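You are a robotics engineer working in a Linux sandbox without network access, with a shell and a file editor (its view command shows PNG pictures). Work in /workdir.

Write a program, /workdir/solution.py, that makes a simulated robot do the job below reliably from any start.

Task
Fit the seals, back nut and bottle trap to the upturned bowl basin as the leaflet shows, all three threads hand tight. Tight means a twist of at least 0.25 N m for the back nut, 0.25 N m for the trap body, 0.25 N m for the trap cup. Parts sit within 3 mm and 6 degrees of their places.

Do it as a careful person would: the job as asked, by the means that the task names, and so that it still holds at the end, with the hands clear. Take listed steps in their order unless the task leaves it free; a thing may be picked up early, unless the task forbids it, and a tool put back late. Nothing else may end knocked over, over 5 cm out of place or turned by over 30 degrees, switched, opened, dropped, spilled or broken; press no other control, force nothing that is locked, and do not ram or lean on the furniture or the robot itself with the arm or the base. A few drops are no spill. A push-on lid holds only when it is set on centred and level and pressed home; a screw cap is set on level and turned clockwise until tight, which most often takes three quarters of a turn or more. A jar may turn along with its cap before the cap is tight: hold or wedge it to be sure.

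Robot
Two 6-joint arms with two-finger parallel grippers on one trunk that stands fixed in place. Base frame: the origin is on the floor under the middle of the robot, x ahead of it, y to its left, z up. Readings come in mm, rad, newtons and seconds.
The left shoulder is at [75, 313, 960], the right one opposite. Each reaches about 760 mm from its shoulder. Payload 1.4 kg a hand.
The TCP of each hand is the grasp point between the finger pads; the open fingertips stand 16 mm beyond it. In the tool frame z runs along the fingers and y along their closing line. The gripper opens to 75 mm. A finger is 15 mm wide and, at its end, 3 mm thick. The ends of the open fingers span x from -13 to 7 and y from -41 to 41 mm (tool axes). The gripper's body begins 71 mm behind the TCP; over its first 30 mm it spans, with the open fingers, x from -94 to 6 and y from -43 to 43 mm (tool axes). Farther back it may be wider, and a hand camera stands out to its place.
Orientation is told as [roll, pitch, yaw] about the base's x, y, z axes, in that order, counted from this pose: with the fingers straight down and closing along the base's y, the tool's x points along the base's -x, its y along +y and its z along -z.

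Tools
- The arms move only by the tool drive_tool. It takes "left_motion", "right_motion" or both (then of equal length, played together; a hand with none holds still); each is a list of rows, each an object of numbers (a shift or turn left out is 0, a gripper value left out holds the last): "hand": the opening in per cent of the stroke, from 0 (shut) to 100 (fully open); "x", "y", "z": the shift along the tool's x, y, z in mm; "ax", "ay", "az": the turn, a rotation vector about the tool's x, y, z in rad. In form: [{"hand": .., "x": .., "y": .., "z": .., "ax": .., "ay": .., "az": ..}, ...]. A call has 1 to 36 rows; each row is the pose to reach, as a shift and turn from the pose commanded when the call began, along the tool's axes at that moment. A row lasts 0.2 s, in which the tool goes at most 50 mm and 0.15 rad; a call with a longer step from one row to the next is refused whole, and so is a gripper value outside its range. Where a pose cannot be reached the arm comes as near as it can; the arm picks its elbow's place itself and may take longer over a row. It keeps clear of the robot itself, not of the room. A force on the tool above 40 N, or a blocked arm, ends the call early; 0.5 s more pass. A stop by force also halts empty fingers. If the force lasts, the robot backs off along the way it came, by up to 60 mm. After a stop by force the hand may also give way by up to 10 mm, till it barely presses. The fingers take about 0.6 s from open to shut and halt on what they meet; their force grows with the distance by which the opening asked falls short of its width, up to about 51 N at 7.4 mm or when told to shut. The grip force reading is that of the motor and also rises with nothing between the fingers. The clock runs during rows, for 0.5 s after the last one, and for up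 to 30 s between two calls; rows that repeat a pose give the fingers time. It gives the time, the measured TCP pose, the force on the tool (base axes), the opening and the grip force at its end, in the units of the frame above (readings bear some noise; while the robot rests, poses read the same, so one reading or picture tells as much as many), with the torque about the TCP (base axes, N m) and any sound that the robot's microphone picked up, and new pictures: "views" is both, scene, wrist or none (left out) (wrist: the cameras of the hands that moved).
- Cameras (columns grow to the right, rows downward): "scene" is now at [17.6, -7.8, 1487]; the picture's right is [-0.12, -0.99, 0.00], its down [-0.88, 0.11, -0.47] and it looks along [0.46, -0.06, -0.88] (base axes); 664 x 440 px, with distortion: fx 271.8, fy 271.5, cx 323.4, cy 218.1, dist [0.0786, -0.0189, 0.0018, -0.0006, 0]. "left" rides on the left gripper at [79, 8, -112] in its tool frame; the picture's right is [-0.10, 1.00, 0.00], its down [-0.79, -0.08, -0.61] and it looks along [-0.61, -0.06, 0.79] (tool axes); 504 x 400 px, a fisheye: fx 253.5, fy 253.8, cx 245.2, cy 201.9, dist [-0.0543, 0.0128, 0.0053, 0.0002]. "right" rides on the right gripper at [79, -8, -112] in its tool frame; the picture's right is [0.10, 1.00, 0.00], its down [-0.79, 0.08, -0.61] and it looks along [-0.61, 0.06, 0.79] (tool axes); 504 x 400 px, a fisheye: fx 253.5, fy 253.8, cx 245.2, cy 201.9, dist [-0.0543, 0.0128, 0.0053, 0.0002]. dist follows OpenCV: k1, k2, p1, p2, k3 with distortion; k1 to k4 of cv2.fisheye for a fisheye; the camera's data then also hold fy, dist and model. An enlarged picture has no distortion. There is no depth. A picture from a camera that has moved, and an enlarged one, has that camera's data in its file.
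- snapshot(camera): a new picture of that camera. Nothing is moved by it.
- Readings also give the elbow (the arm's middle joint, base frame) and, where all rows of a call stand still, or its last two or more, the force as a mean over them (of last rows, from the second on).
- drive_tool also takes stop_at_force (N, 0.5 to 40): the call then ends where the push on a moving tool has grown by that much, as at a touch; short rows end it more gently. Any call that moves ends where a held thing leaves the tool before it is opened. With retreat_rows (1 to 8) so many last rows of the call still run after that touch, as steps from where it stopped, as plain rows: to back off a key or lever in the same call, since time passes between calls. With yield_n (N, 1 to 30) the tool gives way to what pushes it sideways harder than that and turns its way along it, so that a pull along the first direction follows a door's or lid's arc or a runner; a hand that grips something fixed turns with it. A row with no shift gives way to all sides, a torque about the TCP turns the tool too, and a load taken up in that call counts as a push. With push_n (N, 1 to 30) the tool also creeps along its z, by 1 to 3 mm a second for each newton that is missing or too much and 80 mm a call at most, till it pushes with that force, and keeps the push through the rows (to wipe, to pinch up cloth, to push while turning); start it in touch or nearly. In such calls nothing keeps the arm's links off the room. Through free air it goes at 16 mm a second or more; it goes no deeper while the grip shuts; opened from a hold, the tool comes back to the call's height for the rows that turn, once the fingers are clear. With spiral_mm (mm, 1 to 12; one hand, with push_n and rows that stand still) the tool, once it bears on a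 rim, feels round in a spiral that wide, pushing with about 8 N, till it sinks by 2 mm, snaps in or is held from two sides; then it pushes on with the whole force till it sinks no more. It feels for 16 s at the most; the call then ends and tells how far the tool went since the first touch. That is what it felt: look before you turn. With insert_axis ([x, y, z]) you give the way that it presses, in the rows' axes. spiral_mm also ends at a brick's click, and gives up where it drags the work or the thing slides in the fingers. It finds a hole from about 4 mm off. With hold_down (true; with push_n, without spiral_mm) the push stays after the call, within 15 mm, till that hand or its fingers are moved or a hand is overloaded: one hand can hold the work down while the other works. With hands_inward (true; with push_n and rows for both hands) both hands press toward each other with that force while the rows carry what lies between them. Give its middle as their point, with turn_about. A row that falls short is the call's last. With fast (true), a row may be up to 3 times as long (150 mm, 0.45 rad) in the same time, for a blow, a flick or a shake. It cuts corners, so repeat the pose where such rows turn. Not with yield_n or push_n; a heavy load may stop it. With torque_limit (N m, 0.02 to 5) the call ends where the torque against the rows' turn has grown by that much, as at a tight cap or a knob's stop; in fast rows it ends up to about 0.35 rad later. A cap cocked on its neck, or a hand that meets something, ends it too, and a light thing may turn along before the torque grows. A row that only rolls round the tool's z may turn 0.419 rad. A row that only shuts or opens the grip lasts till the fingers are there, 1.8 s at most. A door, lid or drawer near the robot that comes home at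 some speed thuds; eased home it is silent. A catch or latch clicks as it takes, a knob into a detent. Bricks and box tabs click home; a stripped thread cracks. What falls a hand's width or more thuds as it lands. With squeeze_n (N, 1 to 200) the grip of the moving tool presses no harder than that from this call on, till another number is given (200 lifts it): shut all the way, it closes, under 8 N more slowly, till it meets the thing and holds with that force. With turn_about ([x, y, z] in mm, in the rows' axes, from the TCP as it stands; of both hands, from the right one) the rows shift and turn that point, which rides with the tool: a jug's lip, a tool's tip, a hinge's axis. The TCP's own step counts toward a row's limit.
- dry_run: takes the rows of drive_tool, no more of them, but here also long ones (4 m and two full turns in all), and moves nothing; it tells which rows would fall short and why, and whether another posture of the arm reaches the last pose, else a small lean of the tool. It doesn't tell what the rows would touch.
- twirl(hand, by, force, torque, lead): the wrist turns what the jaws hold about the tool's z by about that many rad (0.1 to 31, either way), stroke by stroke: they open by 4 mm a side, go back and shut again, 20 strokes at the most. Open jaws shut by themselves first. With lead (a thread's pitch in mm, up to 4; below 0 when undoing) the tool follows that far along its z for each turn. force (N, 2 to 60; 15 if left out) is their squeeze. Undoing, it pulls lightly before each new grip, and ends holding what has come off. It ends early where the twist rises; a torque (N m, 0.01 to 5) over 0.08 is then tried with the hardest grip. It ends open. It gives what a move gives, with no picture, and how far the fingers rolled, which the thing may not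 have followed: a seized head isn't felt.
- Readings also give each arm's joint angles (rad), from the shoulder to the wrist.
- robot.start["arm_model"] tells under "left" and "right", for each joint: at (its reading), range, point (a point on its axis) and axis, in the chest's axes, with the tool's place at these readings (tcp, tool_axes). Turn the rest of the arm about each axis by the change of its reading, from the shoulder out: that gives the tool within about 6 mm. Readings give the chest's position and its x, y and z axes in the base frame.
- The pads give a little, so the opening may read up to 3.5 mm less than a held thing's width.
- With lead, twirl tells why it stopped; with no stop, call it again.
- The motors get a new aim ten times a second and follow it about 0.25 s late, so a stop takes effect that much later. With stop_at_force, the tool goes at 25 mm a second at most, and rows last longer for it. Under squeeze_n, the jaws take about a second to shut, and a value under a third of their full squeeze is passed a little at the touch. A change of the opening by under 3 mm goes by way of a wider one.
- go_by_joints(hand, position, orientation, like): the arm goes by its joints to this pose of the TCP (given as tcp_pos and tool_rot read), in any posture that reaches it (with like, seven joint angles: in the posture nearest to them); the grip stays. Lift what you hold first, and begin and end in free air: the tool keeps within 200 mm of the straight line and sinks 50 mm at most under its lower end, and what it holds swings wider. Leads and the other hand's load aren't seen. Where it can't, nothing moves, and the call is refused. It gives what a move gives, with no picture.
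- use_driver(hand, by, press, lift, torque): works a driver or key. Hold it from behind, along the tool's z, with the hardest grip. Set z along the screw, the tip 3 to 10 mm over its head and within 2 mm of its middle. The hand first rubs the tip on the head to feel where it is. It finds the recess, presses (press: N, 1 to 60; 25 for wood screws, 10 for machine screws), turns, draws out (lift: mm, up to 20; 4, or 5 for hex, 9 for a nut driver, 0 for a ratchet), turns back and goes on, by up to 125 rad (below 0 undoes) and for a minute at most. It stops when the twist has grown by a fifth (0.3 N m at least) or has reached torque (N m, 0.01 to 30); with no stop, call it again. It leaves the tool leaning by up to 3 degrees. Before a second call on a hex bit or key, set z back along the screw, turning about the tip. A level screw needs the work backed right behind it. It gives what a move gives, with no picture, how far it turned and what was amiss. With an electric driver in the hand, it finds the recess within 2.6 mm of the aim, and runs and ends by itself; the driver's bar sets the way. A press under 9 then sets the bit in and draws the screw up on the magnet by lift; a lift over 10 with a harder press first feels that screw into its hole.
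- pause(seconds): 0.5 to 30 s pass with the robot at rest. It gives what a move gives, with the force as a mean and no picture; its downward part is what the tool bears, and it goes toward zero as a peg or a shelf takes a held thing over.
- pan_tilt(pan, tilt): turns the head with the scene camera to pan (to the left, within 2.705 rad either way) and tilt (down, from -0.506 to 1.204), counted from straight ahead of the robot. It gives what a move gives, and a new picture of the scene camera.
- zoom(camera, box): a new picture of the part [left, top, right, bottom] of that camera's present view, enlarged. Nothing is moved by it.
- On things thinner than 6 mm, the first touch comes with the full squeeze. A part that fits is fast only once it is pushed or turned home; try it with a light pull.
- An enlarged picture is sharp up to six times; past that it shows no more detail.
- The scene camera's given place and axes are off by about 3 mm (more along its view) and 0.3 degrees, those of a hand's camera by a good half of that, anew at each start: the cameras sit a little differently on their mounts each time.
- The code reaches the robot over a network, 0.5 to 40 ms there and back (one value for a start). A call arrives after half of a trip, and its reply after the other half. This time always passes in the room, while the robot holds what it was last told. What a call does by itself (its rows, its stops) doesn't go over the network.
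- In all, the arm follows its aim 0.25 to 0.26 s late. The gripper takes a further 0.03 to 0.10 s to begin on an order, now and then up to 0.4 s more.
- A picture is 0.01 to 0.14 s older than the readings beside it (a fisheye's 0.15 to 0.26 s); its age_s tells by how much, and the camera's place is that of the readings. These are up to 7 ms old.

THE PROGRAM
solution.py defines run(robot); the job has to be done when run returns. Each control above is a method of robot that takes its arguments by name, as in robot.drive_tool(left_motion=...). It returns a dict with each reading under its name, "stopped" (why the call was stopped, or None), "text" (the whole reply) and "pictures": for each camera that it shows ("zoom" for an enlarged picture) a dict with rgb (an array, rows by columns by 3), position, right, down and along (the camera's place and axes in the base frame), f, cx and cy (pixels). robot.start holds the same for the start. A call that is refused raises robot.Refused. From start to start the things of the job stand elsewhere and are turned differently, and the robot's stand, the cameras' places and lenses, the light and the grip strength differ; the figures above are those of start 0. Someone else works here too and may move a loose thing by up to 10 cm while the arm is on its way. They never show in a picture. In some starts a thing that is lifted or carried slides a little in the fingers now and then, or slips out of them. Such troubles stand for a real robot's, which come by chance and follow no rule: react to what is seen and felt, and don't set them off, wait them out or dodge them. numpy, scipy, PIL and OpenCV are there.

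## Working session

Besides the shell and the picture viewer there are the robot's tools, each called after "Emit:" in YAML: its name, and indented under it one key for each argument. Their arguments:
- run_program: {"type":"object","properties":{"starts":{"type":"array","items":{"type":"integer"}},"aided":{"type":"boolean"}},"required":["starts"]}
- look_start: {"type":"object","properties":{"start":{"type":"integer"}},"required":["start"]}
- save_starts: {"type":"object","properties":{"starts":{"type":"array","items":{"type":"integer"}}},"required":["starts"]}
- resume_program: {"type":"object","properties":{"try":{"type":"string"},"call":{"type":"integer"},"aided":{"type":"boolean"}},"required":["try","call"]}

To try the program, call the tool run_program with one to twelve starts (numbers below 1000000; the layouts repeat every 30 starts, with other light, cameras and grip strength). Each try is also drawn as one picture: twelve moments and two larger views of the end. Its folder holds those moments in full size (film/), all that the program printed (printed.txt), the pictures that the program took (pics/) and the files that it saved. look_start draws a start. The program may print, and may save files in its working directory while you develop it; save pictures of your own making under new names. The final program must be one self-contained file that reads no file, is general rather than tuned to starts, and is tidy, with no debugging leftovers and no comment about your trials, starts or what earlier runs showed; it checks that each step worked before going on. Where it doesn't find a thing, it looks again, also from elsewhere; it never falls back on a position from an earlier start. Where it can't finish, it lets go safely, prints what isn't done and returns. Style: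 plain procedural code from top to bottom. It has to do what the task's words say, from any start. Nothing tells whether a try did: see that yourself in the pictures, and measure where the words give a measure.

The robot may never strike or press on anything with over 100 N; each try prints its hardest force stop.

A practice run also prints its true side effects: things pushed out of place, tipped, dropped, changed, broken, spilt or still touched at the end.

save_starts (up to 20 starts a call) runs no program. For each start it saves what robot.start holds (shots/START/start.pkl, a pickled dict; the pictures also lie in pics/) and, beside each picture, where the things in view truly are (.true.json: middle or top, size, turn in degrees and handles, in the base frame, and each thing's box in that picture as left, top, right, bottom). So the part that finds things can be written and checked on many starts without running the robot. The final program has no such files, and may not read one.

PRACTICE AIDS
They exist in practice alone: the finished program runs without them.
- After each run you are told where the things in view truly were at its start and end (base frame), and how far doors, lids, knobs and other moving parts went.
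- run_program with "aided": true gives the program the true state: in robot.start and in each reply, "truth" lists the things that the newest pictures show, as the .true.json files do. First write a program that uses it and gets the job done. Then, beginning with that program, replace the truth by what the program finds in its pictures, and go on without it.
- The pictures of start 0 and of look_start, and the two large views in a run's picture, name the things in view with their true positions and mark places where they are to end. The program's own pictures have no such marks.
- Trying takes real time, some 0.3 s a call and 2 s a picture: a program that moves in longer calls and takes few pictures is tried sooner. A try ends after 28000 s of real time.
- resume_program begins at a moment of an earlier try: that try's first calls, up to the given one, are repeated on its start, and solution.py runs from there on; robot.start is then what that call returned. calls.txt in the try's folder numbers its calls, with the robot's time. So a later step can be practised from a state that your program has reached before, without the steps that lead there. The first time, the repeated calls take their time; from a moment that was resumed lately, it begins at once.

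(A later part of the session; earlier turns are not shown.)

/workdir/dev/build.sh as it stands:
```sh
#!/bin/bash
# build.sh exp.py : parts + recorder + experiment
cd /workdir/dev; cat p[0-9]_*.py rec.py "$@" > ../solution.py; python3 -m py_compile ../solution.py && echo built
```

```bash
cd /workdir/dev; cat p7_plan.py; ps aux | grep k3 | head; nproc
```

```text
# ---------------------------------------------------------------- choosing grips

# Width between the fingers, and the height of the fingertips over the part's underside.
GRIPS = {"thick seal": (57, 1.0), "slip washer": (57, -3.0), "back nut": (51, 3.5), "stepped washer": (41, 5.7),
         "trap body": (46, 53.5), "dip tube": (29, 47.0), "cup seal": (55, -3.0), "trap cup": (57, 28.0)}
# Heights over the table: of a part's underside at the mouth that it has to pass and where it comes to rest,
# and the lowest that the fingertips may go there.
FITS = {"thick seal": (114, 74, 75.5), "slip washer": (114, 83, 85), "back nut": (114, 94, 88),
        "stepped washer": (114, 107, 114), "trap body": (118, 113.2, 0), "dip tube": (172, 136.3, 174),
        "cup seal": (172, 155.7, 157.5), "trap cup": (172, 166.7, 0)}
THREADED = ["back nut", "trap body", "trap cup"]
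SLIDING = ["thick seal", "slip washer", "cup seal"]
RINGS = SLIDING + ["back nut", "stepped washer"]
LEAD, THREAD_LENGTH = 2.3 / (2 * math.pi), 6.9
OPEN = 75.0
BEARINGS = np.arange(-150, 151, 10) * DEG
ROLLS = np.array([-90, -75, -60, 60, 75, 90]) * DEG
POSTURES = [(hand, tilt) for hand in ARM_FOOT for tilt in np.arange(17.5, 63, 2.5) * DEG]
TABLE_POSTURES = POSTURES + [(hand, tilt) for hand in ARM_FOOT for tilt in np.arange(-25, 15, 5) * DEG]


def tool_for(point, bearing, tilt, roll=0.0):
    """The tool pose whose fingertips reach down to a point; without roll they close level about its vertical."""
    rotation = turn(z=bearing) @ turn(y=-tilt) @ turn(z=roll) @ FINGERS_DOWN
    tip = rotation @ [7, 0, 16] + 6.5 * max(0.0, 1 - tilt / (45 * DEG)) * turn(z=bearing)[:, 0]
    tip[2] = min(tip[2], rotation[2] @ [-6.5, 0, 13.5])
    return frame(np.asarray(point) - tip, rotation)


def hand_balls(hand, opening=OPEN):
    """Balls (x, y, z, radius) that cover a hand, in tool axes."""
    balls = [(86, 9 if hand == "left" else -9, -122, 20), (45, 0, -125, 20), (-44, 0, -130, 36), (-44, 0, -170, 40)]
    balls += [(x, y, -86, 17) for x in (-80, -44, -8) for y in (-42, 0, 42)]
    for z in (16, 3, -10, -27, -44, -62):
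        back, thick = (np.interp(z, FINGER[:, 0], FINGER[:, column]) for column in (1, 2))
        balls += [(x, side * (opening / 2 + thick), z, 0) for x in (7, (7 + back) / 2, back) for side in (-1, 1)]
    return np.array(balls, float)


def stack_top(world):
    return max([TAIL_TOP] + [pose[2, 3] + SHAPES[name]["height"] for name, pose in world["fitted"].items()])


def on_ribs(world, name):
    return name in world["loose"] and world["loose"][name][2, 3] > world["basin"][2, 3] + BOARD_TOP


def posts(world, without=()):
    """Upright cylinders (x, y, radius, top) that cover what stands on the table."""
    x, y, z = world["basin"][:3, 3]
    rows = [(x, y, r, z + top) for r, top in ((118, 27), (109, 45), (96, 58), (76, 62))]
    if "stack" not in without:
        rows.append((x, y, 44, z + stack_top(world)))
    if not any(on_ribs(world, name) for name in without):
        rows += list(world["board"])
    for name, pose in world["loose"].items():
        if name not in without:
            radius = 40 if name == "trap body" else SHAPES[name]["radius"]
            rows.append((pose[0, 3], pose[1, 3], radius, pose[2, 3] + SHAPES[name]["height"]))
    return np.vstack([rows, world["fixtures"]])


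def clearance(world, arm, joints, balls, cylinders):
    """The least distance from an arm to the cylinders, or from more than its fingers to the table."""
    tool, points, _ = chain(arm["hand"], joints)
    links = np.vstack([np.linspace(points[2], points[3], 5), points[4]])
    middles, radii = np.vstack([apply(tool, balls[:, :3]), links]) + arm["terms"][12:15], np.r_[balls[:, 3], [42] * 6]
    aside = length(middles[:, None, :2] - cylinders[:, :2]) - cylinders[:, 2]
    above = middles[:, 2:] - cylinders[:, 3]
    apart = np.hypot(np.maximum(aside, 0), np.maximum(above, 0)) + np.minimum(np.maximum(aside, above), 0)
    return min((apart - radii[:, None]).min(), (middles[:, 2] - radii - world["basin"][2, 3] + 6)[radii > 0].min())


def ease(world, hand, points, bearing, tilt, balls, cylinders, ample=35.0, roll=0.0):
    """How well an arm can hold its fingertips at these points: 1 with ample room (mm), 0 at its limits."""
    arm, worst = world["arms"][hand], 1.0
    for pose in (tool_for(point, bearing, tilt, roll) for point in points):
        room = room_at(arm, pose)
        if room < -4:
            return -1.0
        joints = joints_at(arm, pose)
        worst = min(worst, (room - 3) / ample, (clearance(world, arm, joints, balls, cylinders) - 4) / 22)
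    return min(worst, worst * (1 - 0.15 * abs(joints[5]) - 0.15 * abs(joints[4] - math.pi / 2)))


def easiest(world, postures, points, without, bearings=BEARINGS, worths=1.0):
    """For each hand and tilt, the best ease of holding the fingertips at the points, and its bearing."""
    balls, cylinders, found = {hand: hand_balls(hand) for hand in ARM_FOOT}, posts(world, without), {}
    for hand, tilt in postures:
        eases = np.array([ease(world, hand, points, bearing, tilt, balls[hand], cylinders) for bearing in bearings])
        found[hand, tilt] = max(zip(np.minimum(eases, eases * worths), bearings))
    return found


def pick_height(world, name):
    return GRIPS[name][1] if on_ribs(world, name) else max(1.0, GRIPS[name][1])


def ways_to_take(world, name, postures):
    """The nut is taken by its flats, and a washer between the ribs that it lies on."""
    place = world["loose"][name]
    points = [place[:3, 3] + UP * height for height in (pick_height(world, name), SHAPES[name]["height"] + 35)]
    if pick_height(world, name) < 0:
        bearings = world["ribs"] + np.add.outer(np.arange(45, 360, 90), [-25, -18, -10, 0, 10, 18, 25]).ravel() * DEG
        return easiest(world, postures, points, [name], bearings, np.tile([0.5, 0.7, 1, 1, 1, 0.7, 0.5], 4))
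    if SHAPES[name]["flats"]:
        bearings = heading(place) + np.add.outer(np.arange(30, 360, 60), [-16, -8, 0, 8, 16]).ravel() * DEG
        return easiest(world, postures, points, [name], bearings, np.tile([0.4, 0.7, 1, 0.7, 0.4], 6))
    return easiest(world, postures, points, [name])


def ways_to_fit(world, name):
    heights = max(FITS[name][0], stack_top(world)) + 20, FITS[name][1] + 4
    points = [apply(world["basin"], UP * (height + GRIPS[name][1])) for height in heights]
    return {posture: way for posture, way in easiest(world, POSTURES, points, [name, "stack"]).items() if way[0] > 0}


def plan_move(world, name, fitting, busy=None):
    """The best way to take a part straight to the stack: ease, hand, tilt and both bearings."""
    plans = [(min(taking, fitting[hand, tilt][0]), hand, tilt, bearing, fitting[hand, tilt][1])
             for (hand, tilt), (taking, bearing) in ways_to_take(world, name, fitting).items()]
    return max(plans, default=(-1.0, None, 0.0, 0.0, 0.0),
               key=lambda plan: min(plan[0], 0.8) * (1 - 0.8 * abs(plan[2] - 30 * DEG) + 0.08 * (plan[1] == busy)))


def free_spots(world, name, near):
    """Places on the bare table with room for a part, the nearest first."""
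    cylinders, view = posts(world, [name]), world["view"]
    spots = [np.array([x, y, world["basin"][2, 3]]) for x in range(240, 760, 35) for y in range(-630, 631, 35)]
    spots = [spot for spot in spots if (length(cylinders[:, :2] - spot[:2]) - cylinders[:, 2]).min() > 50
             and min(bare_share(view, spot, radius) for radius in (20, 55)) > 0.9]
    return sorted(spots, key=lambda spot: length(spot - near))


def way_to_set_down(world, name, posture, spot):
    return easiest(world, [posture], [spot + UP * (GRIPS[name][1] + up) for up in (1, 40)], [name])[posture]


def plan_relay(world, name, fitting):
    """Where to set a part down on the way, so that it can be taken again in a grip that reaches the stack.

    Gives the hand, tilt and bearing to take it by, the spot, and the bearing there.
    """
    takes = ways_to_take(world, name, TABLE_POSTURES)
    posture = max(takes, key=lambda posture: min(takes[posture][0], 0.6) - 0.25 * abs(posture[1] - 30 * DEG))
    plans, few = [], dict(list(fitting.items())[::2])
    for spot in free_spots(world, name, world["basin"][:3, 3] - [60, 0, 0]) if takes[posture][0] > -0.15 else ():
        setting, bearing = way_to_set_down(world, name, posture, spot)
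        if setting > min(0.1, takes[posture][0]):
            there = {**world, "loose": {**world["loose"], name: frame(spot, turn(z=bearing + 30 * DEG))}}
            plans.append((min(plan_move(there, name, few)[0], setting + 0.3), -len(plans), spot, bearing))
            if plans[-1][0] > 0.7 or len(plans) > 50:
                break
    if not plans or max(plans)[0] <= 0:
        raise RuntimeError("neither arm can bring it to the basin")
    return (*posture, takes[posture][1], *max(plans)[2:])


def plan_pull(world, name):
    """The best way to hook the shut fingertips over the near wall of a far ring; a rolled hand reaches farthest.

    Gives its ease, the hand, the hook's place from the ring's origin, the pull, and the hand's bearing, tilt and roll.
    """
    shape, place, cylinders = SHAPES[name], world["loose"][name][:3, 3], posts(world, [name])
    hand = min(ARM_FOOT, key=lambda hand: length(place - ARM_FOOT[hand]))
    bearing, balls = math.atan2(*(place - ARM_FOOT[hand])[1::-1]), hand_balls(hand, 0.0)
    plans = [(-1.0, hand, None, None, ())]
    for far, swing in itertools.product((90, 60, 30), (0.0, 0.5, -0.5)):
        pull = -far * turn(z=bearing + swing)[:, 0]
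        track = np.linspace(place, place + pull, 5)[1:, None, :2]
        if (length(track - cylinders[:, :2]) - cylinders[:, 2]).min() < shape["radius"] + 10:
            continue
        for short, tilt, roll in itertools.product((0.3, 0.45, 0.6), np.arange(46, 62, 3) * DEG, ROLLS):
            hook = UP * (shape["height"] - 4) - turn(z=bearing)[:, 0] * short * shape["radius"]
            easy = ease(world, hand, [place + hook, place + hook + pull], bearing, tilt, balls, cylinders, roll=roll)
            plans.append((min(easy, 0.2) * (1.4 - tilt) * (1 - short), hand, hook, pull, (bearing, tilt, roll)))
        if max(plan[0] for plan in plans) > 0:
            break
    return max(plans, key=lambda plan: plan[0])


def plan_strokes(world, name, busy):
    """The best way to turn a part on the stack: hand, tilt, and the bearings where a stroke begins and ends."""
    point = apply(world["basin"], UP * (world["fitted"][name][2, 3] + GRIPS[name][1] - 3))
    cylinders, plans = posts(world, [name, "stack"]), []
    for hand, tilt in POSTURES[::2]:
        balls = hand_balls(hand)
        eases = [ease(world, hand, [point], bearing, tilt, balls, cylinders, 70.0) for bearing in BEARINGS]
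        for steps in (6, 12) if SHAPES[name]["flats"] else (4, 6, 9, 12):
            plans += [(min(0.6, *eases[index:index + steps + 1]) * (1 + 0.04 * steps - 0.3 * tilt + 0.1 * (hand == busy)),
                       hand, tilt, BEARINGS[index + steps], BEARINGS[index]) for index in range(len(BEARINGS) - steps)]
    if max(plans)[0] <= 0:
        raise RuntimeError("neither arm can turn it")
    return max(plans)[1:]

agent     8874  0.0  0.0   4320  2648 ?        S    03:45   0:00 grep k3
2
```

```bash
cd /workdir/dev; cat p8_job.py; cat rec.py
```

```text
# ---------------------------------------------------------------- looking with a hand

def fingers(arm):
    return [({"tint": "plain", "opening": arm["opening"]}, tool_now(arm))]


def stack_things(world, stack):
    return [(shape, stack @ placing) for shape, placing in stack_group(world)]


def see_stack(arm, world, picture, guess, spread, blockers=()):
    """The basin's pose as this arm sees it, and its firmness."""
    best, wide = (guess, 0.0, None), max(20, 1.6 * spread)
    for start, width, slant in ((guess, spread, min(spread / 4, 6)), (guess, wide, min(wide / 4, 6)), (None, 16, 8)):
        sight = locate(picture, stack_group(world), best[0] if start is None else start, width, slant * DEG,
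                       fingers(arm) + list(blockers), 4 * DEG)
        note('stack', arm, pic=picture, seen=sight[0], guess=guess, q=sight[1], F=sight[2], fitted=dict(world['fitted']), blockers=[b[1] for b in blockers])
        say('  stack', gap(guess, sight[0])[:3], np.degrees(gap(guess, sight[0])[3:]), sight[1])
        if sight[1] > best[1] + 0.05:
            best = sight
        if best[1] > 0.5 + 0.006 * spread:
            break
    if best[1] < 0.45:
        raise RuntimeError("the basin isn't where it stood")
    return best[0], best[2]


def see_loose(arm, name, place, spread):
    """A loose part's pose as this arm sees it, and its firmness."""
    shape = SHAPES[name]
    radius = shape["radius"] + shape["height"] / 3 + spread + 8
    picture = hand_picture(arm, apply(place, UP * shape["height"] / 2), radius)
    seen, quality, firmness = locate(picture, [(shape, frame())], place, spread, 1.5 * DEG, fingers(arm),
                                     (10 + 0.75 * spread) * DEG if shape["flats"] else 0.0)
    note('part', arm, name=name, pic=picture, seen=seen, guess=place, q=quality, F=firmness)
    say('  part', name, gap(place, seen)[:3], np.degrees(gap(place, seen)[3:]), quality, truth(name))
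    if quality < least_match(name):
        raise RuntimeError("it isn't where it lay")
    return seen, firmness


def see_load(arm, picture, blockers=()):
    """Renew where the held part sits in the hand."""
    shape, tool, best = SHAPES[arm["load"]], tool_now(arm), (None, 0.35)
    for spread, slant, spin in ((4, 4 * DEG, 4 * DEG), (12, 16 * DEG, 30 * DEG)):
        seen, quality, _ = locate(picture, [(shape, frame())], tool @ arm["hold"], spread, slant,
                                  fingers(arm) + list(blockers), spin if shape["flats"] else 0.0)
        note('held', arm, name=arm["load"], pic=picture, seen=seen, guess=tool @ arm["hold"], q=quality)
        say('  held', gap(arm["hold"], inverse(tool) @ seen)[:3], np.degrees(gap(arm["hold"], inverse(tool) @ seen)[3:]), quality, arm['opening'])
        if quality > best[1] + 0.05:
            best = seen, quality
        if best[1] > 0.66:
            break
    if best[0] is None or not grips(arm, arm["load"]):
        raise RuntimeError("it doesn't sit in the hand as it did")
    arm["hold"] = inverse(tool) @ best[0]


def see_load_and_stack(arm, world, stack, spread):
    """Look at the held part and the stack in one picture; gives the stack's pose and its firmness."""
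    shape, part = SHAPES[arm["load"]], tool_now(arm) @ arm["hold"]
    middle = min(load_height(arm, stack), stack_top(world)) - 10 + shape["height"] / 3
    picture = hand_picture(arm, apply(stack, UP * middle), 58 + shape["height"] / 3)
    seen, firmness = see_stack(arm, world, picture, stack, spread, [(shape, part)])
    see_load(arm, picture, stack_things(world, seen))
    return seen, firmness


def see_fitted(arm, world, name, placing, stack, spread):
    """Look for a part near a placing on the stack; gives the stack's pose, the part's placing and how sure that is."""
    shape = SHAPES[name]
    under = {"fitted": {other: pose for other, pose in world["fitted"].items() if other != name}}
    picture = hand_picture(arm, apply(stack, UP * (placing[2, 3] + shape["height"] / 3 - 8)),
                           52 + shape["height"] / 3 + spread)
    stack = see_stack(arm, under, picture, stack, spread, [(shape, stack @ placing)])[0]
    blockers = fingers(arm) + stack_things(under, stack)
    doubt = np.array([0.3, 0.3, 5, 0.005, 0.005, 0.2] if name in THREADED else [1.2, 1.2, 5, 0.025, 0.025, 0.2])
    fits = [refine(picture, [(shape, frame())], stack @ raised(placing, up) @ frame(rotation=turn(z=spin)),
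                   stack @ placing, doubt, blockers)
            for up in (-3, 0, 3) for spin in (np.arange(-30, 30, 12) * DEG if shape["flats"] else [0.0])]
    seen, sureness, _ = max(fits, key=lambda fit: fit[1] - 0.02 * abs(gap(stack @ placing, fit[0])[2]))
    note('fitted', arm, name=name, pic=picture, seen=seen, stack=stack, q=sureness, fitted=under['fitted'])
    say('  fitted', name, (inverse(stack) @ seen)[:3, 3], np.degrees(heading(seen)), sureness, truth(name))
    return stack, frame((inverse(stack) @ seen)[:3, 3], turn(z=heading(inverse(stack) @ seen))), sureness


def views_of_stack(world, hand):
    """Tool poses well within an arm's reach from which its camera sees the stack, and how far back they stand."""
    top = apply(world["basin"], UP * (stack_top(world) + 60))
    balls, cylinders = hand_balls(hand), posts(world)
    for back in range(0, 300, 40):
        views = [(top - turn(z=bearing)[:, 0] * back, bearing, tilt)
                 for bearing in np.arange(-90, 91, 10) * DEG for tilt in np.arange(15, 60, 10) * DEG]
        views = [view for view in views if ease(world, hand, view[:1], *view[1:], balls, cylinders, 60.0) > 0.3]
        if len(views) > 5:
            return [tool_for(*view) for view in views], back
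    raise RuntimeError("the hand can't get a view of the basin")


def calibrate(world, hand):
    """Learn where a hand's camera sits from the sight of its fingers, and how the arm errs from views of the basin."""
    arm, spreads = take_over(world, hand), [32, 12, 10]
    arm["terms"], arm["doubt"] = np.zeros(15), np.diag(ARM_DOUBT ** 2)
    for share in (0.5, 0.17, 0.83, 0.35, 0.65, 0.0):
        views, back = views_of_stack(world, hand)
        travel(arm, world, views[int(share * len(views))])
        if len(spreads) == 3:
            tool = tool_now(arm)
            seen, quality, _ = locate(hand_picture(arm, apply(tool, (0, 0, -3)), 56),
                                      [(finger_pair(arm["opening"]), frame())], tool, 7, 0.1 * DEG)
            say('  fingers', (inverse(tool) @ seen)[:3, 3], quality)
            if quality > 0.7:
                arm["mount"] = frame(-(inverse(tool) @ seen)[:3, 3]) @ arm["mount"]
        picture = hand_picture(arm, apply(world["basin"], UP * (stack_top(world) - 25)), 65 + spreads[0] + back / 4)
        with contextlib.suppress(RuntimeError):
            learn(arm, *see_stack(arm, world, picture, world["basin"], spreads[0]), world["basin"][:3, 3], (1, 1, 1))
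            del spreads[0]
        if not spreads:
            say('  terms', hand, back, np.degrees(arm["terms"][:6]), arm["terms"][12:])
            return
    raise RuntimeError("the hand's camera doesn't find the basin")


# ---------------------------------------------------------------- handling a part

PARKED = {"left": ((230, 500, 990), 30 * DEG), "right": ((230, -500, 990), -30 * DEG)}


def travel(arm, world, goal):
    """Go to a tool pose: straight up, across by the joints at the lowest clear height, straight down."""
    start, balls = tool_now(arm), hand_balls(arm["hand"], arm["opening"]) + [0, 0, 0, 1]
    cylinders = np.vstack([posts(world), (0, 0, 2000, world["basin"][2, 3] + 50)])
    if arm["load"]:
        balls = np.vstack([balls, np.r_[apply(arm["hold"], UP * 20), 36]])
    routes = []
    for height in min(start[2, 3], goal[2, 3]) + np.arange(0, 300, 20):
        first, last = (raised(pose, max(0.0, height - pose[2, 3])) for pose in (start, goal))
        if routes and min(room_at(arm, first), room_at(arm, last)) < min(0, room_at(arm, start), room_at(arm, goal)):
            break
        ends = joints_at(arm, first), joints_at(arm, last)
        across = np.linspace(*ends, int(max(abs(ends[1] - ends[0]) / [0.07, 0.07, 0.09, 0.12, 0.12, 0.12])) + 2)
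        room = min(clearance(world, arm, joints, balls, cylinders) for joints in across)
        routes.append((room, line(arm, first, 20) + [ends[0], *across, ends[1]] + line(arm, goal, 15, last)))
        if room > 25:
            break
    arm["parked"] = False
    say('  travel', arm['hand'], goal[:3, 3], len(routes), max(route[0] for route in routes))
    drive(arm, max(routes, key=lambda route: route[0])[1])


def park(arm, world):
    if not arm["parked"]:
        travel(arm, world, tool_for(*PARKED[arm["hand"]], 0.0))
        arm["parked"] = True


def busy_hand(world):
    return next((hand for hand, arm in world["arms"].items() if not arm["parked"]), None)


def take_over(world, hand):
    """Give the table to one arm."""
    if busy_hand(world) not in (None, hand):
        park(world["arms"][busy_hand(world)], world)
    return world["arms"][hand]


def grips(arm, name):
    return -5 < arm["opening"] - GRIPS[name][0] < 8


def shut(arm, name, force):
    send(arm, [arm["aim"]] * 4, grip=0.0, squeeze_n=force)
    say('  grip', arm['opening'], arm['reply'][arm['hand'] + '_finger_force'])
    if not grips(arm, name):
        raise RuntimeError("the fingers missed it")


def let_go(arm):
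    """Take the strain out of the arm, so that it stays put, and open the fingers."""
    arm["load"] = None
    send(arm, [resting(arm, arm["aim"], arm["read"])] * 2)
    send(arm, [arm["aim"]] * 4, grip=OPEN)


def grasp(arm, name, place, goal):
    """Go down to a tool pose, take the part that lies at place and lift it."""
    drive(arm, line(arm, goal, 5))
    settle(arm, goal, 1.0)
    shut(arm, name, 60)
    tool = tool_now(arm)
    arm["load"] = name
    arm["hold"] = inverse(tool) @ place @ frame(rotation=turn(z=heading(tool) + 30 * DEG - heading(place)))
    arm["hold"][1, 3] = 0
    drive(arm, line(arm, raised(tool, 30), 8))
    see_load(arm, hand_picture(arm, apply(tool_now(arm) @ arm["hold"], UP * SHAPES[name]["height"] / 2), 50))


def pick(arm, world, name, tilt, bearing):
    """Close in on a loose part by sight and take it."""
    shape, place, tips = SHAPES[name], world["loose"][name], pick_height(world, name)
    travel(arm, world, tool_for(place[:3, 3] + UP * (shape["height"] + 30), bearing, tilt))
    for spread in (26, 6):
        seen, firmness = see_loose(arm, name, place, spread)
        if shape["flats"]:
            bearing += wrapped(heading(seen) - heading(place), 60 * DEG)
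        place = learn(arm, seen, firmness, world["loose"][name][:3, 3], (8, 8, 2.5))
        if spread > 6:
            nearer = tool_for(place[:3, 3] + UP * (max(tips, shape["height"] - 10) + 14), bearing, tilt)
            drive(arm, line(arm, nearer, 8))
    del world["loose"][name]
    grasp(arm, name, place, tool_for(place[:3, 3] + UP * tips, bearing, tilt))


def pull_nearer(world, name, hand, hook, pull, angles):
    """Hook the shut fingertips over a ring that lies beyond any grip, pull it in, and see where it has got to."""
    arm, place = take_over(world, hand), world["loose"][name]
    travel(arm, world, tool_for(place[:3, 3] + hook + UP * 30 + pull / 4, *angles))
    send(arm, [arm["aim"]] * 4, grip=0.0, squeeze_n=10)
    for spread, height in ((26, 12), (6, 8)):
        place = learn(arm, *see_loose(arm, name, place, spread), world["loose"][name][:3, 3], (8, 8, 2.5))
        drive(arm, line(arm, tool_for(place[:3, 3] + hook + UP * height, *angles), 5))
    start, end = (tool_for(place[:3, 3] + hook + way, *angles) for way in (0.0, pull))
    say('  above', gap(start, tool_now(arm))[:3], room_at(arm, start))
    push = -UP * (1.0 + 4 * WEIGHTS.get(name, 0.2))
    follow(arm, line(arm, start, 2), push)
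    say('  hooked', gap(start, tool_now(arm))[:3], truth(name))
    follow(arm, line(arm, end, 4, start), push)
    say('  pulled', gap(end, tool_now(arm))[:3], truth(name))
    drive(arm, line(arm, raised(frame(-0.1 * pull) @ end, 30), 5))
    seen = see_loose(arm, name, frame(0.6 * pull) @ place, 26)[0]
    world["loose"][name] = frame([*seen[:2, 3], world["basin"][2, 3]], turn(z=heading(seen)))
    let_go(arm)


def load_height(arm, base):
    return (inverse(base) @ tool_now(arm) @ arm["hold"])[2, 3]


def carrying_pose(arm, base, height, tilt, bearing):
    """The tool pose that puts the held part on the axis of a base pose, with its underside at a height."""
    rotation = tool_for(np.zeros(3), bearing, tilt)[:3, :3]
    rotation = turn(*np.cross(rotation @ arm["hold"][:3, 2], base[:3, 2])) @ rotation
    return frame(apply(base, UP * height) - rotation @ arm["hold"][:3, 3], rotation)


def sink(arm, base, floor, limit, drift=0.0):
    """Lower the held part to a height over a base pose, pressing up to limit (N) where it sticks.

    Each step also goes sideways by drift (mm, base axes), and the push leans that way.
    """
    rotation, press = tool_now(arm)[:3, :3], 0.0
    for _ in range(20):
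        before = load_height(arm, base)
        if before < floor + 1 or press > limit:
            break
        step = min(before - floor, 4 if press else 12)
        place = apply(tool_now(arm), arm["hold"][:3, 3]) - UP * step + drift
        follow(arm, line(arm, frame(place - rotation @ arm["hold"][:3, 3], rotation), 3), press * (0.4 * drift - UP))
        say('    sink', press, before, load_height(arm, base))
        press = 0.0 if before - load_height(arm, base) > 0.45 * step else press + 1.0
    anchor_aim(arm)


def set_down(arm, world, spot, tilt, bearing):
    """Stand the held part on a free spot of the table."""
    name = arm["load"]
    travel(arm, world, carrying_pose(arm, frame(spot), 18, tilt, bearing))
    sink(arm, frame(spot), -8, 1.0)
    part = tool_now(arm) @ arm["hold"]
    let_go(arm)
    world["loose"][name], world["at stack"] = frame([*part[:2, 3], spot[2]], turn(z=heading(part))), None
    say('  set down', spot, part[:3, 3], truth(name))


def shoulder_arc(arm, joints, depths):
    """Joint angles that lower the hand by these depths with the shoulder alone."""
    reach = length(chain(arm["hand"], joints)[0][:2, 3] - ARM_FOOT[arm["hand"]][:2]) - SHOULDER
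    return joints + np.outer(depths, [0, 1 / reach, 0, 0, 0, 0])


def line_up(arm, world, stack, aside, tilt, bearing):
    """Bring the held part by sight onto the shoulder's arc that passes aside of the middle of the stack's mouth."""
    mouth = FITS[arm["load"]][0]
    for attempt in range(6):
        stack = see_load_and_stack(arm, world, stack, 4)[0]
        hover = np.clip(load_height(arm, stack) - mouth, 2.5, 5.0)
        entry = frame(aside) @ carrying_pose(arm, stack, mouth, tilt, bearing)
        if room_at(arm, entry) < -1:
            raise RuntimeError("it has swung too far in the fingers")
        goal = tool_at(arm, shoulder_arc(arm, joints_at(arm, entry), [-hover])[0])
        miss = gap(tool_now(arm) @ arm["hold"], goal @ arm["hold"])
        say('  miss', miss[:3], np.degrees(miss[3:]), hover)
        if length(miss[:3] * [1, 1, 0.3]) < 0.5 + 0.12 * attempt and length(miss[3:5]) < 1.5 * DEG:
            break
        settle(arm, goal, 0.4, arm["hold"][:3, 3])
    return stack


def put_on(arm, world, tilt, bearing):
    """Thread the held part onto the stack and let it go once it is seen to be down.

    A slanting hand yields outward when the part meets resistance, which jams a flat part on the near side of the
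    thread and frees it on the far side; so flat parts are kept inward.
    """
    name, top = arm["load"], stack_top(world)
    mouth, rest, lowest = FITS[name]
    outward, flat = turn(z=bearing)[:, 0], name in RINGS
    travel(arm, world, carrying_pose(arm, world["basin"], top + 22, tilt, bearing))
    world["at stack"] = name
    stack = learn(arm, *see_load_and_stack(arm, world, world["basin"], 9), world["basin"][:3, 3], (1.2, 1.2, 1.2))
    above, near = (carrying_pose(arm, stack, height, tilt, bearing) for height in (top + 11, mouth + 5))
    drive(arm, line(arm, above, 5) + line(arm, near, 5, above))
    settle(arm, near, 0.6, arm["hold"][:3, 3])
    entered = False
    for aside in (0, 0, -0.9, 0.9, -1.6, 1.6):
        if not entered:
            stack = line_up(arm, world, stack, outward * (aside - 0.6 * flat), tilt, bearing)
            say('  truth', truth(name))
            follow(arm, shoulder_arc(arm, joints_now(arm), [2, 4, 6, 8]))
        floor = max(rest + (2 if name in SLIDING else -1.5), lowest - apply(inverse(arm["hold"]), (7, 0, 16))[2])
        sink(arm, stack, max(floor, mouth - 9) if name in SLIDING else floor, 4.5 if entered else 3.0, -outward * flat)
        if name in SLIDING:
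            sink(arm, stack, floor, 0.0, -outward)
        stack = see_load_and_stack(arm, world, stack, 5)[0]
        placing = inverse(stack) @ tool_now(arm) @ arm["hold"]
        say('  put', turn(z=-bearing) @ stack[:3, :3] @ placing[:3, 3], np.degrees(lean(placing)), floor, truth(name))
        entered = length(placing[:2, 3]) < min(3.0, 2 * (mouth - 1.2 - placing[2, 3]))
        down = placing[2, 3] < max(max(rest, floor) + 2.5, (mouth - 8) * (name in SLIDING))
        if entered and down and lean(placing) < 5 * DEG:
            let_go(arm)
            return
        goal = carrying_pose(arm, stack, placing[2, 3] + 1 if entered else mouth + 4, tilt, bearing)
        follow(arm, line(arm, goal, 3), rest=not entered)
    raise RuntimeError("it won't go onto the stack")


def hover_over_stack(arm, world, tilt, bearing, height):
    travel(arm, world, tool_for(apply(world["basin"], UP * (height + 22)), bearing, tilt))


def check_seat(arm, world, name, tilt, bearing):
    """Look whether a part that was let go over the stack sits in its place, and put it on anew if it hangs there."""
    shape, rest, top = SHAPES[name], FITS[name][1], stack_top(world)
    hover_over_stack(arm, world, tilt, bearing, max(top, rest + shape["height"]))
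    stack, placing, sureness = see_fitted(arm, world, name, frame(UP * rest), world["basin"], 8)
    if sureness > 0.5 and abs(placing[2, 3] - rest) < 2.5:
        placing[2, 3] = rest
        world["fitted"][name] = placing
        return True
    guess = stack @ frame(UP * (top + rest) / 2)
    picture = hand_picture(arm, apply(guess, UP * shape["height"] / 2), 65 + shape["height"] / 3)
    seen, quality, _ = locate(picture, [(shape, frame())], guess, (top - rest) / 2 + 8, 24 * DEG,
                              fingers(arm) + stack_things(world, stack), 30 * DEG if shape["flats"] else 0.0)
    note('part', arm, name=name, pic=picture, seen=seen, guess=guess, q=quality)
    say('  hanging', (inverse(stack) @ seen)[:3, 3], np.degrees(lean(seen)), quality)
    if quality < 0.5:
        world["at stack"] = None
        raise RuntimeError("it is neither seen on the table nor on the stack")
    tips = max(seen[2, 3] + GRIPS[name][1], stack[2, 3] + FITS[name][2])
    grasp(arm, name, seen, tool_for([*seen[:2, 3], tips], bearing, tilt))
    put_on(arm, world, tilt, bearing)
    return False


def fit(world, name):
    """Bring a part to its seat on the stack, by way of the table if no one grip reaches both places."""
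    fitting = ways_to_fit(world, name)
    if not fitting:
        raise RuntimeError("neither arm reaches the top of the basin")
    if world["at stack"] == name or name not in world["loose"]:
        (hand, tilt), (_, onto) = max(fitting.items(), key=lambda way: way[1][0])
        arm = take_over(world, hand)
    else:
        for _ in range(3 if name in RINGS else 0):
            if max(ways_to_take(world, name, TABLE_POSTURES).values())[0] < 0.05:
                easy, *plan = plan_pull(world, name)
                say('# pull', name, easy, plan[:3], np.degrees(plan[3]))
                if easy > 0:
                    pull_nearer(world, name, *plan)
        limits = [max(ways.values())[0] - 0.08 for ways in (fitting, ways_to_take(world, name, TABLE_POSTURES))]
        if plan_move(world, name, fitting)[0] < min(0.2, *limits):
            hand, tilt, bearing, spot, onto = plan_relay(world, name, fitting)
            say('# relay', name, hand, np.degrees([tilt, bearing, onto]), spot)
            arm = take_over(world, hand)
            pick(arm, world, name, tilt, bearing)
            set_down(arm, world, spot, tilt, onto)
        easy, hand, tilt, bearing, onto = plan_move(world, name, fitting, busy_hand(world))
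        say('#', name, easy, hand, np.degrees([tilt, bearing, onto]))
        if easy < -0.15:
            raise RuntimeError("neither arm can bring it to the basin")
        arm = take_over(world, hand)
        pick(arm, world, name, tilt, bearing)
        put_on(arm, world, tilt, onto)
    if not any(check_seat(arm, world, name, tilt, onto) for _ in range(3)):
        raise RuntimeError("it won't stay in its seat")


# ---------------------------------------------------------------- turning a thread

TIGHT_TWIST = 0.42


def turn_held(arm, centre, angle, press, **options):
    """Screw a gripped part clockwise about its axis, which passes centre (tool axes); gives the twist (N m) at the end."""
    start = tool_now(arm)
    angles = np.linspace(0, angle, int(angle / (5 * DEG)) + 2)[1:]
    path = [raised(spun(start, apply(start, centre), -turned), -LEAD * turned) for turned in angles]
    if follow(arm, [joints_at(arm, pose) for pose in path], -UP * press, **options)[0]:
        return math.inf
    return arm["reply"][arm["hand"] + "_ft_torque"][2]


def stroke(arm, centre, last, slack, press):
    """Turn a gripped part to the bearing last: by slack in one go, then in small steps. Gives True once it is tight."""
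    angle = min(slack, wrapped(heading(tool_now(arm)) - last))
    if angle > 8 * DEG:
        twist = turn_held(arm, centre, angle, press, torque_limit=0.6)
        say('   turn', np.degrees(angle), twist)
        arm["idle twists"].append(min(twist, 0.4))
    twists = []
    while wrapped(heading(tool_now(arm)) - last) > 5 * DEG and len(twists) < 30:
        twists.append(turn_held(arm, centre, 6 * DEG, press) - np.median(arm["idle twists"]))
        say('   step', np.degrees(heading(tool_now(arm))), twists[-1], np.median(arm["idle twists"]), truth(None))
        if twists[-1] > TIGHT_TWIST or (len(twists) > 3 and min(twists[-4:]) > 0.75 * TIGHT_TWIST):
            return True
    return False


def tighten(world, name):
    """Screw a part down stroke by stroke until the twist rises, and see that it has come down all the way."""
    hand, tilt, first, last = plan_strokes(world, name, busy_hand(world))
    say('# strokes', name, hand, np.degrees([tilt, first, last]))
    arm, placing, home = take_over(world, hand), world["fitted"][name], FITS[name][1] - THREAD_LENGTH
    hover_over_stack(arm, world, tilt, first, stack_top(world))
    stack, lowest, turned, press, tight = world["basin"], placing[2, 3], 0.0, 1.0, False
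    for count in range(70):
        if count < 2 or count % 4 == 1 or tight:
            stack, seen, sureness = see_fitted(arm, world, name, placing, stack, 4 if count else 8)
            if sureness > 0.5:
                press = 2.5 if seen[2, 3] > lowest + 1.2 else 1.0
                placing = world["fitted"][name] = frame(UP * max(seen[2, 3], lowest - 0.4), seen[:3, :3])
            if tight:
                break
        point = apply(stack, UP * (placing[2, 3] + GRIPS[name][1]))
        if count:
            settle(arm, tool_for(point, begin, tilt), 1.5)
            shut(arm, name, 60)
            before, centre = heading(tool_now(arm)), apply(inverse(tool_now(arm)), point) * [1, 0, 1]
            tight = stroke(arm, centre, last, (min(lowest, placing[2, 3]) - home) / LEAD - 70 * DEG, press)
            after = heading(tool_now(arm))
            turned += wrapped(before - after)
            lowest, height = (max(home, z - wrapped(before - after) * LEAD) for z in (lowest, placing[2, 3]))
            placing = world["fitted"][name] = frame(UP * height, turn(z=after + 30 * DEG - heading(stack)))
            say('   stroke', count, np.degrees([before, after, turned]), height, truth(name))
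            let_go(arm)
        begin = first
        if SHAPES[name]["flats"]:
            begin += wrapped(heading(stack @ placing) + 50 * DEG - first, 60 * DEG) - 20 * DEG
        if turned > 1.7 * THREAD_LENGTH / LEAD:
            break
        if not count:
            above = tool_for(apply(stack, UP * (stack_top(world) + 15)), begin, tilt)
            drive(arm, line(arm, above, 8) + line(arm, tool_for(point, begin, tilt), 8, above))
        elif not tight:
            bearings = np.linspace(after, begin, int(abs(begin - after) / (6.5 * DEG)) + 2)[1:]
            drive(arm, [joints_at(arm, tool_for(point, bearing, tilt)) for bearing in bearings])
    if not tight:
        raise RuntimeError("it turns without getting tight")
    if placing[2, 3] > home + 1.8:
        raise RuntimeError("it is stuck before it is down")
    placing[2, 3] = home


# ---------------------------------------------------------------- the job

PANS = [(-0.1, 0.25, -0.45), (0.1, -0.35, 0.45), (-0.25, 0.3, -0.6), (0.0, 0.5, -0.5), (-0.15, 0.2, -0.4)]


def withdraw(world):
    """Stand down whatever a hand holds, open the fingers and take the arms away from the table."""
    for arm in world["arms"].values():
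        anchor_aim(arm)
        if arm["load"] and grips(arm, arm["load"]):
            tilt = np.clip(math.atan2(-arm["hold"][0, 2], -arm["hold"][2, 2]), -20 * DEG, 50 * DEG)
            arm["hold"][:3, :3] = tool_for(np.zeros(3), 0.0, tilt)[:3, :3].T
            for spot in free_spots(world, arm["load"], tool_now(arm)[:3, 3] - [80, 0, 0]):
                easy, bearing = way_to_set_down(world, arm["load"], (arm["hand"], tilt), spot)
                if easy > 0.3:
                    set_down(arm, world, spot, tilt, bearing)
                    break
        if not arm["parked"]:
            let_go(arm)
            park(arm, world)


def run(robot):
    world = {"arms": {hand: new_arm(robot, hand) for hand in ARM_FOOT}, "fitted": {}, "loose": {}, "at stack": None,
             "ribs": 0.0, "board": np.zeros((0, 4))}
    steps = [(calibrate, "right"), (calibrate, "left")]
    steps += [(work, name) for name in ORDER for work in (fit, tighten) if work is fit or name in THREADED]
    failures = 0
    for arm in world["arms"].values():
        with contextlib.suppress(RuntimeError):
            anchor_aim(arm)
            drive(arm, line(arm, tool_for(*PARKED[arm["hand"]], 0.0), 45), grip=OPEN)
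    while steps and failures < len(PANS):
        work, name = steps[0]
        try:
            if failures or "basin" not in world:
                withdraw(world)
                survey(robot, world, PANS[failures])
            work(world, name)
            steps, failures = steps[1:], 0
            say('## done', work.__name__, name, truth(name))
        except (RuntimeError, robot.Refused) as trouble:
            print(f"Trouble at the step {work.__name__} ({name}): {trouble}.")
            say('## FAILED', work.__name__, name, trouble)
            failures += 1
    for _ in range(3):
        with contextlib.suppress(RuntimeError, robot.Refused):
            withdraw(world)
    if steps:
        print("Not done: " + ", ".join(f"{work.__name__} ({name})" for work, name in steps) + ".")
    else:
        print("All parts are seen in their seats, and all three threads were felt to be tight.")

import pickle, time, os
np.set_printoptions(suppress=True,linewidth=250,formatter={"float":lambda v:"%.2f"%v})
LOG=[]; TRUTH={}; NOTES=[]; SAID=[]; CLOCK=[0.0]
def light(r):
    return {k:v for k,v in r.items() if k!='pictures'}
class Rec:
    def __init__(s,robot):
        s.r=robot; s.start=robot.start; s.Refused=robot.Refused; LOG.append(('start',{},robot.start,None)); s.see(robot.start)
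    def see(s,r):
        for t in r.get('truth',[]): TRUTH[t['name']]=dict(t,call=len(LOG))
        CLOCK[0]=r.get('t',CLOCK[0])
    def __getattr__(s,n):
        f=getattr(s.r,n)
        def g(**k):
            r=f(**k); s.see(r); LOG.append((n,k,light(r) if k.get('camera') in('left','right') else r,dict(tag=None))); return r
        return g
def truth(n):
    if n is None:
        t=TRUTH.get('bowl basin'); return t and (t['centre'][:2],t['yaw'])
    t=TRUTH.get(n); return t and f"T{t['centre'][:2]} z{t['foot_top_z'][0]-725:.0f} yaw{t['yaw']:.0f} tilt{t['tilt']}"+('' if t['call']>=len(LOG)-1 else ' old')
def note(kind,arm=None,**k):
    if kind=='start': return
    if arm: k.update(tool=tool_now(arm),hand=arm['hand'],opening=arm['opening'],read=arm['read'],terms=arm['terms'],mount=arm['mount'])
    NOTES.append(dict(k,kind=kind,call=len(LOG)-1))
def say(*a):
    SAID.append(f"{CLOCK[0]:.0f}s c{len(LOG)-1} n{len(NOTES)-1} "+' '.join('%.2f'%x if isinstance(x,(float,np.floating)) else str(x) for x in a))
def dump():
    open('trace.txt','w').write('\n'.join(SAID)+f'\ncpu {time.process_time():.0f}\n')
    pickle.dump(LOG,open('log.pkl','wb')); pickle.dump(NOTES,open('notes.pkl','wb'))
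job=run
def run(robot):
    try: job(Rec(robot))
    finally: dump()
cv2.setNumThreads(1)
import ctypes
    for _n in ('scipy_openblas_set_num_threads64_','scipy_openblas_set_num_threads','openblas_set_num_threads','openblas_set_num_threads64_'):
        try: getattr(ctypes.CDLL(_l),_n)(1)
        except Exception: pass
```

```bash
cd /workdir/dev; sleep 60; cat /tmp/k3a.txt /tmp/k3b.txt | grep -E "^(12|13|14|29)"; ./build.sh; grep -n "def run" ../solution.py; cat ok.py sm.py
```

```text
12 b0,0 535,-100 |r30 0.6 |l45 0.8 |r30 0.9 [r45,120] |l45 0.8 |r30 1.0 [r35,90] |r30 0.9 |r40 0.8 |r30 0.8 [r40,90] 42
13 b0,0 635,   0 |l48 0.6 |l48 0.6 PULL0.08 |l45 0.3 [l63,60] |l50 0.8 |r52 0.9 [r60,40] |r58 1.0 |l52 0.7 |r58 0.8 [r60,40] 28
29 b0,0 520,  25 |l30 0.6 |Rl-25:0.2>l30 0.8 |l30 0.9 [l52,120] |r30 0.9 |r50 0.9 [r50,90] |r40 1.0 |r38 0.9 |r42 1.0 [r55,90] 52
built
1574:def run(robot):
1635:def run(robot):
# ok.py run : summary from traces
import glob,sys,re
for f in sorted(glob.glob(f'/workdir/runs/{sys.argv[1]}_*/trace.txt')):
    T=open(f).read().split('\n'); d=[l for l in T if '## done' in l]
    print(f.split('/')[-2],len(d),d[-1].split()[:2] if d else '',T[-2],[re.sub(r' n\d+ ## FAILED','',l)[:110] for l in T if 'FAILED' in l])
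import glob,re,sys
rows={}
for f in sorted(sum([glob.glob(f'/workdir/runs/{r}_*/trace.txt') for r in sys.argv[1].split(',')],[])):
    cur=None; run=f.split('/')[-2].replace('_start',':')
    for l in open(f):
        m=re.match(r'\S+ \S+ \S+ # (thick seal|slip washer|back nut|stepped washer|trap body|dip tube|cup seal|trap cup) (\S+) (left|right) \[(.*)\]',l)
        if m:
            cur=dict(run=run,name=m[1],hand=m[3],t=m[4].split(),ev=[]); rows.setdefault(m[1],[]).append(cur)
        elif '##' in l: cur=None
        elif cur and ' sink ' in l:
            w=l.split(); cur['ev'].append(f"{float(w[4]):.0f}:{float(w[6]):.0f}")
        elif cur and ' put ' in l:
            m=re.search(r'put \[(\S+) (\S+) (\S+)\] (\S+)',l); cur['ev'].append(f"({float(m[1]):.1f},{float(m[2]):.1f},{float(m[3]):.0f},{float(m[4]):.0f}°)")
        elif cur and 'hanging' in l: cur['ev'].append('HANG')
        if 'FAR' in l or ' far ' in l or 'STOP' in l and 'torque' not in l: print(run,l.strip()[:200])
for n in rows:
    if len(sys.argv)>2 and n.split()[-1] not in sys.argv[2:] and n.split()[0] not in sys.argv[2:]: continue
    print(n)
    for c in rows[n]:
        if c['ev']: print('  ',c['run'],c['hand'][0],c['t'][0][:-3],' '.join(c['ev'])[:200])
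```

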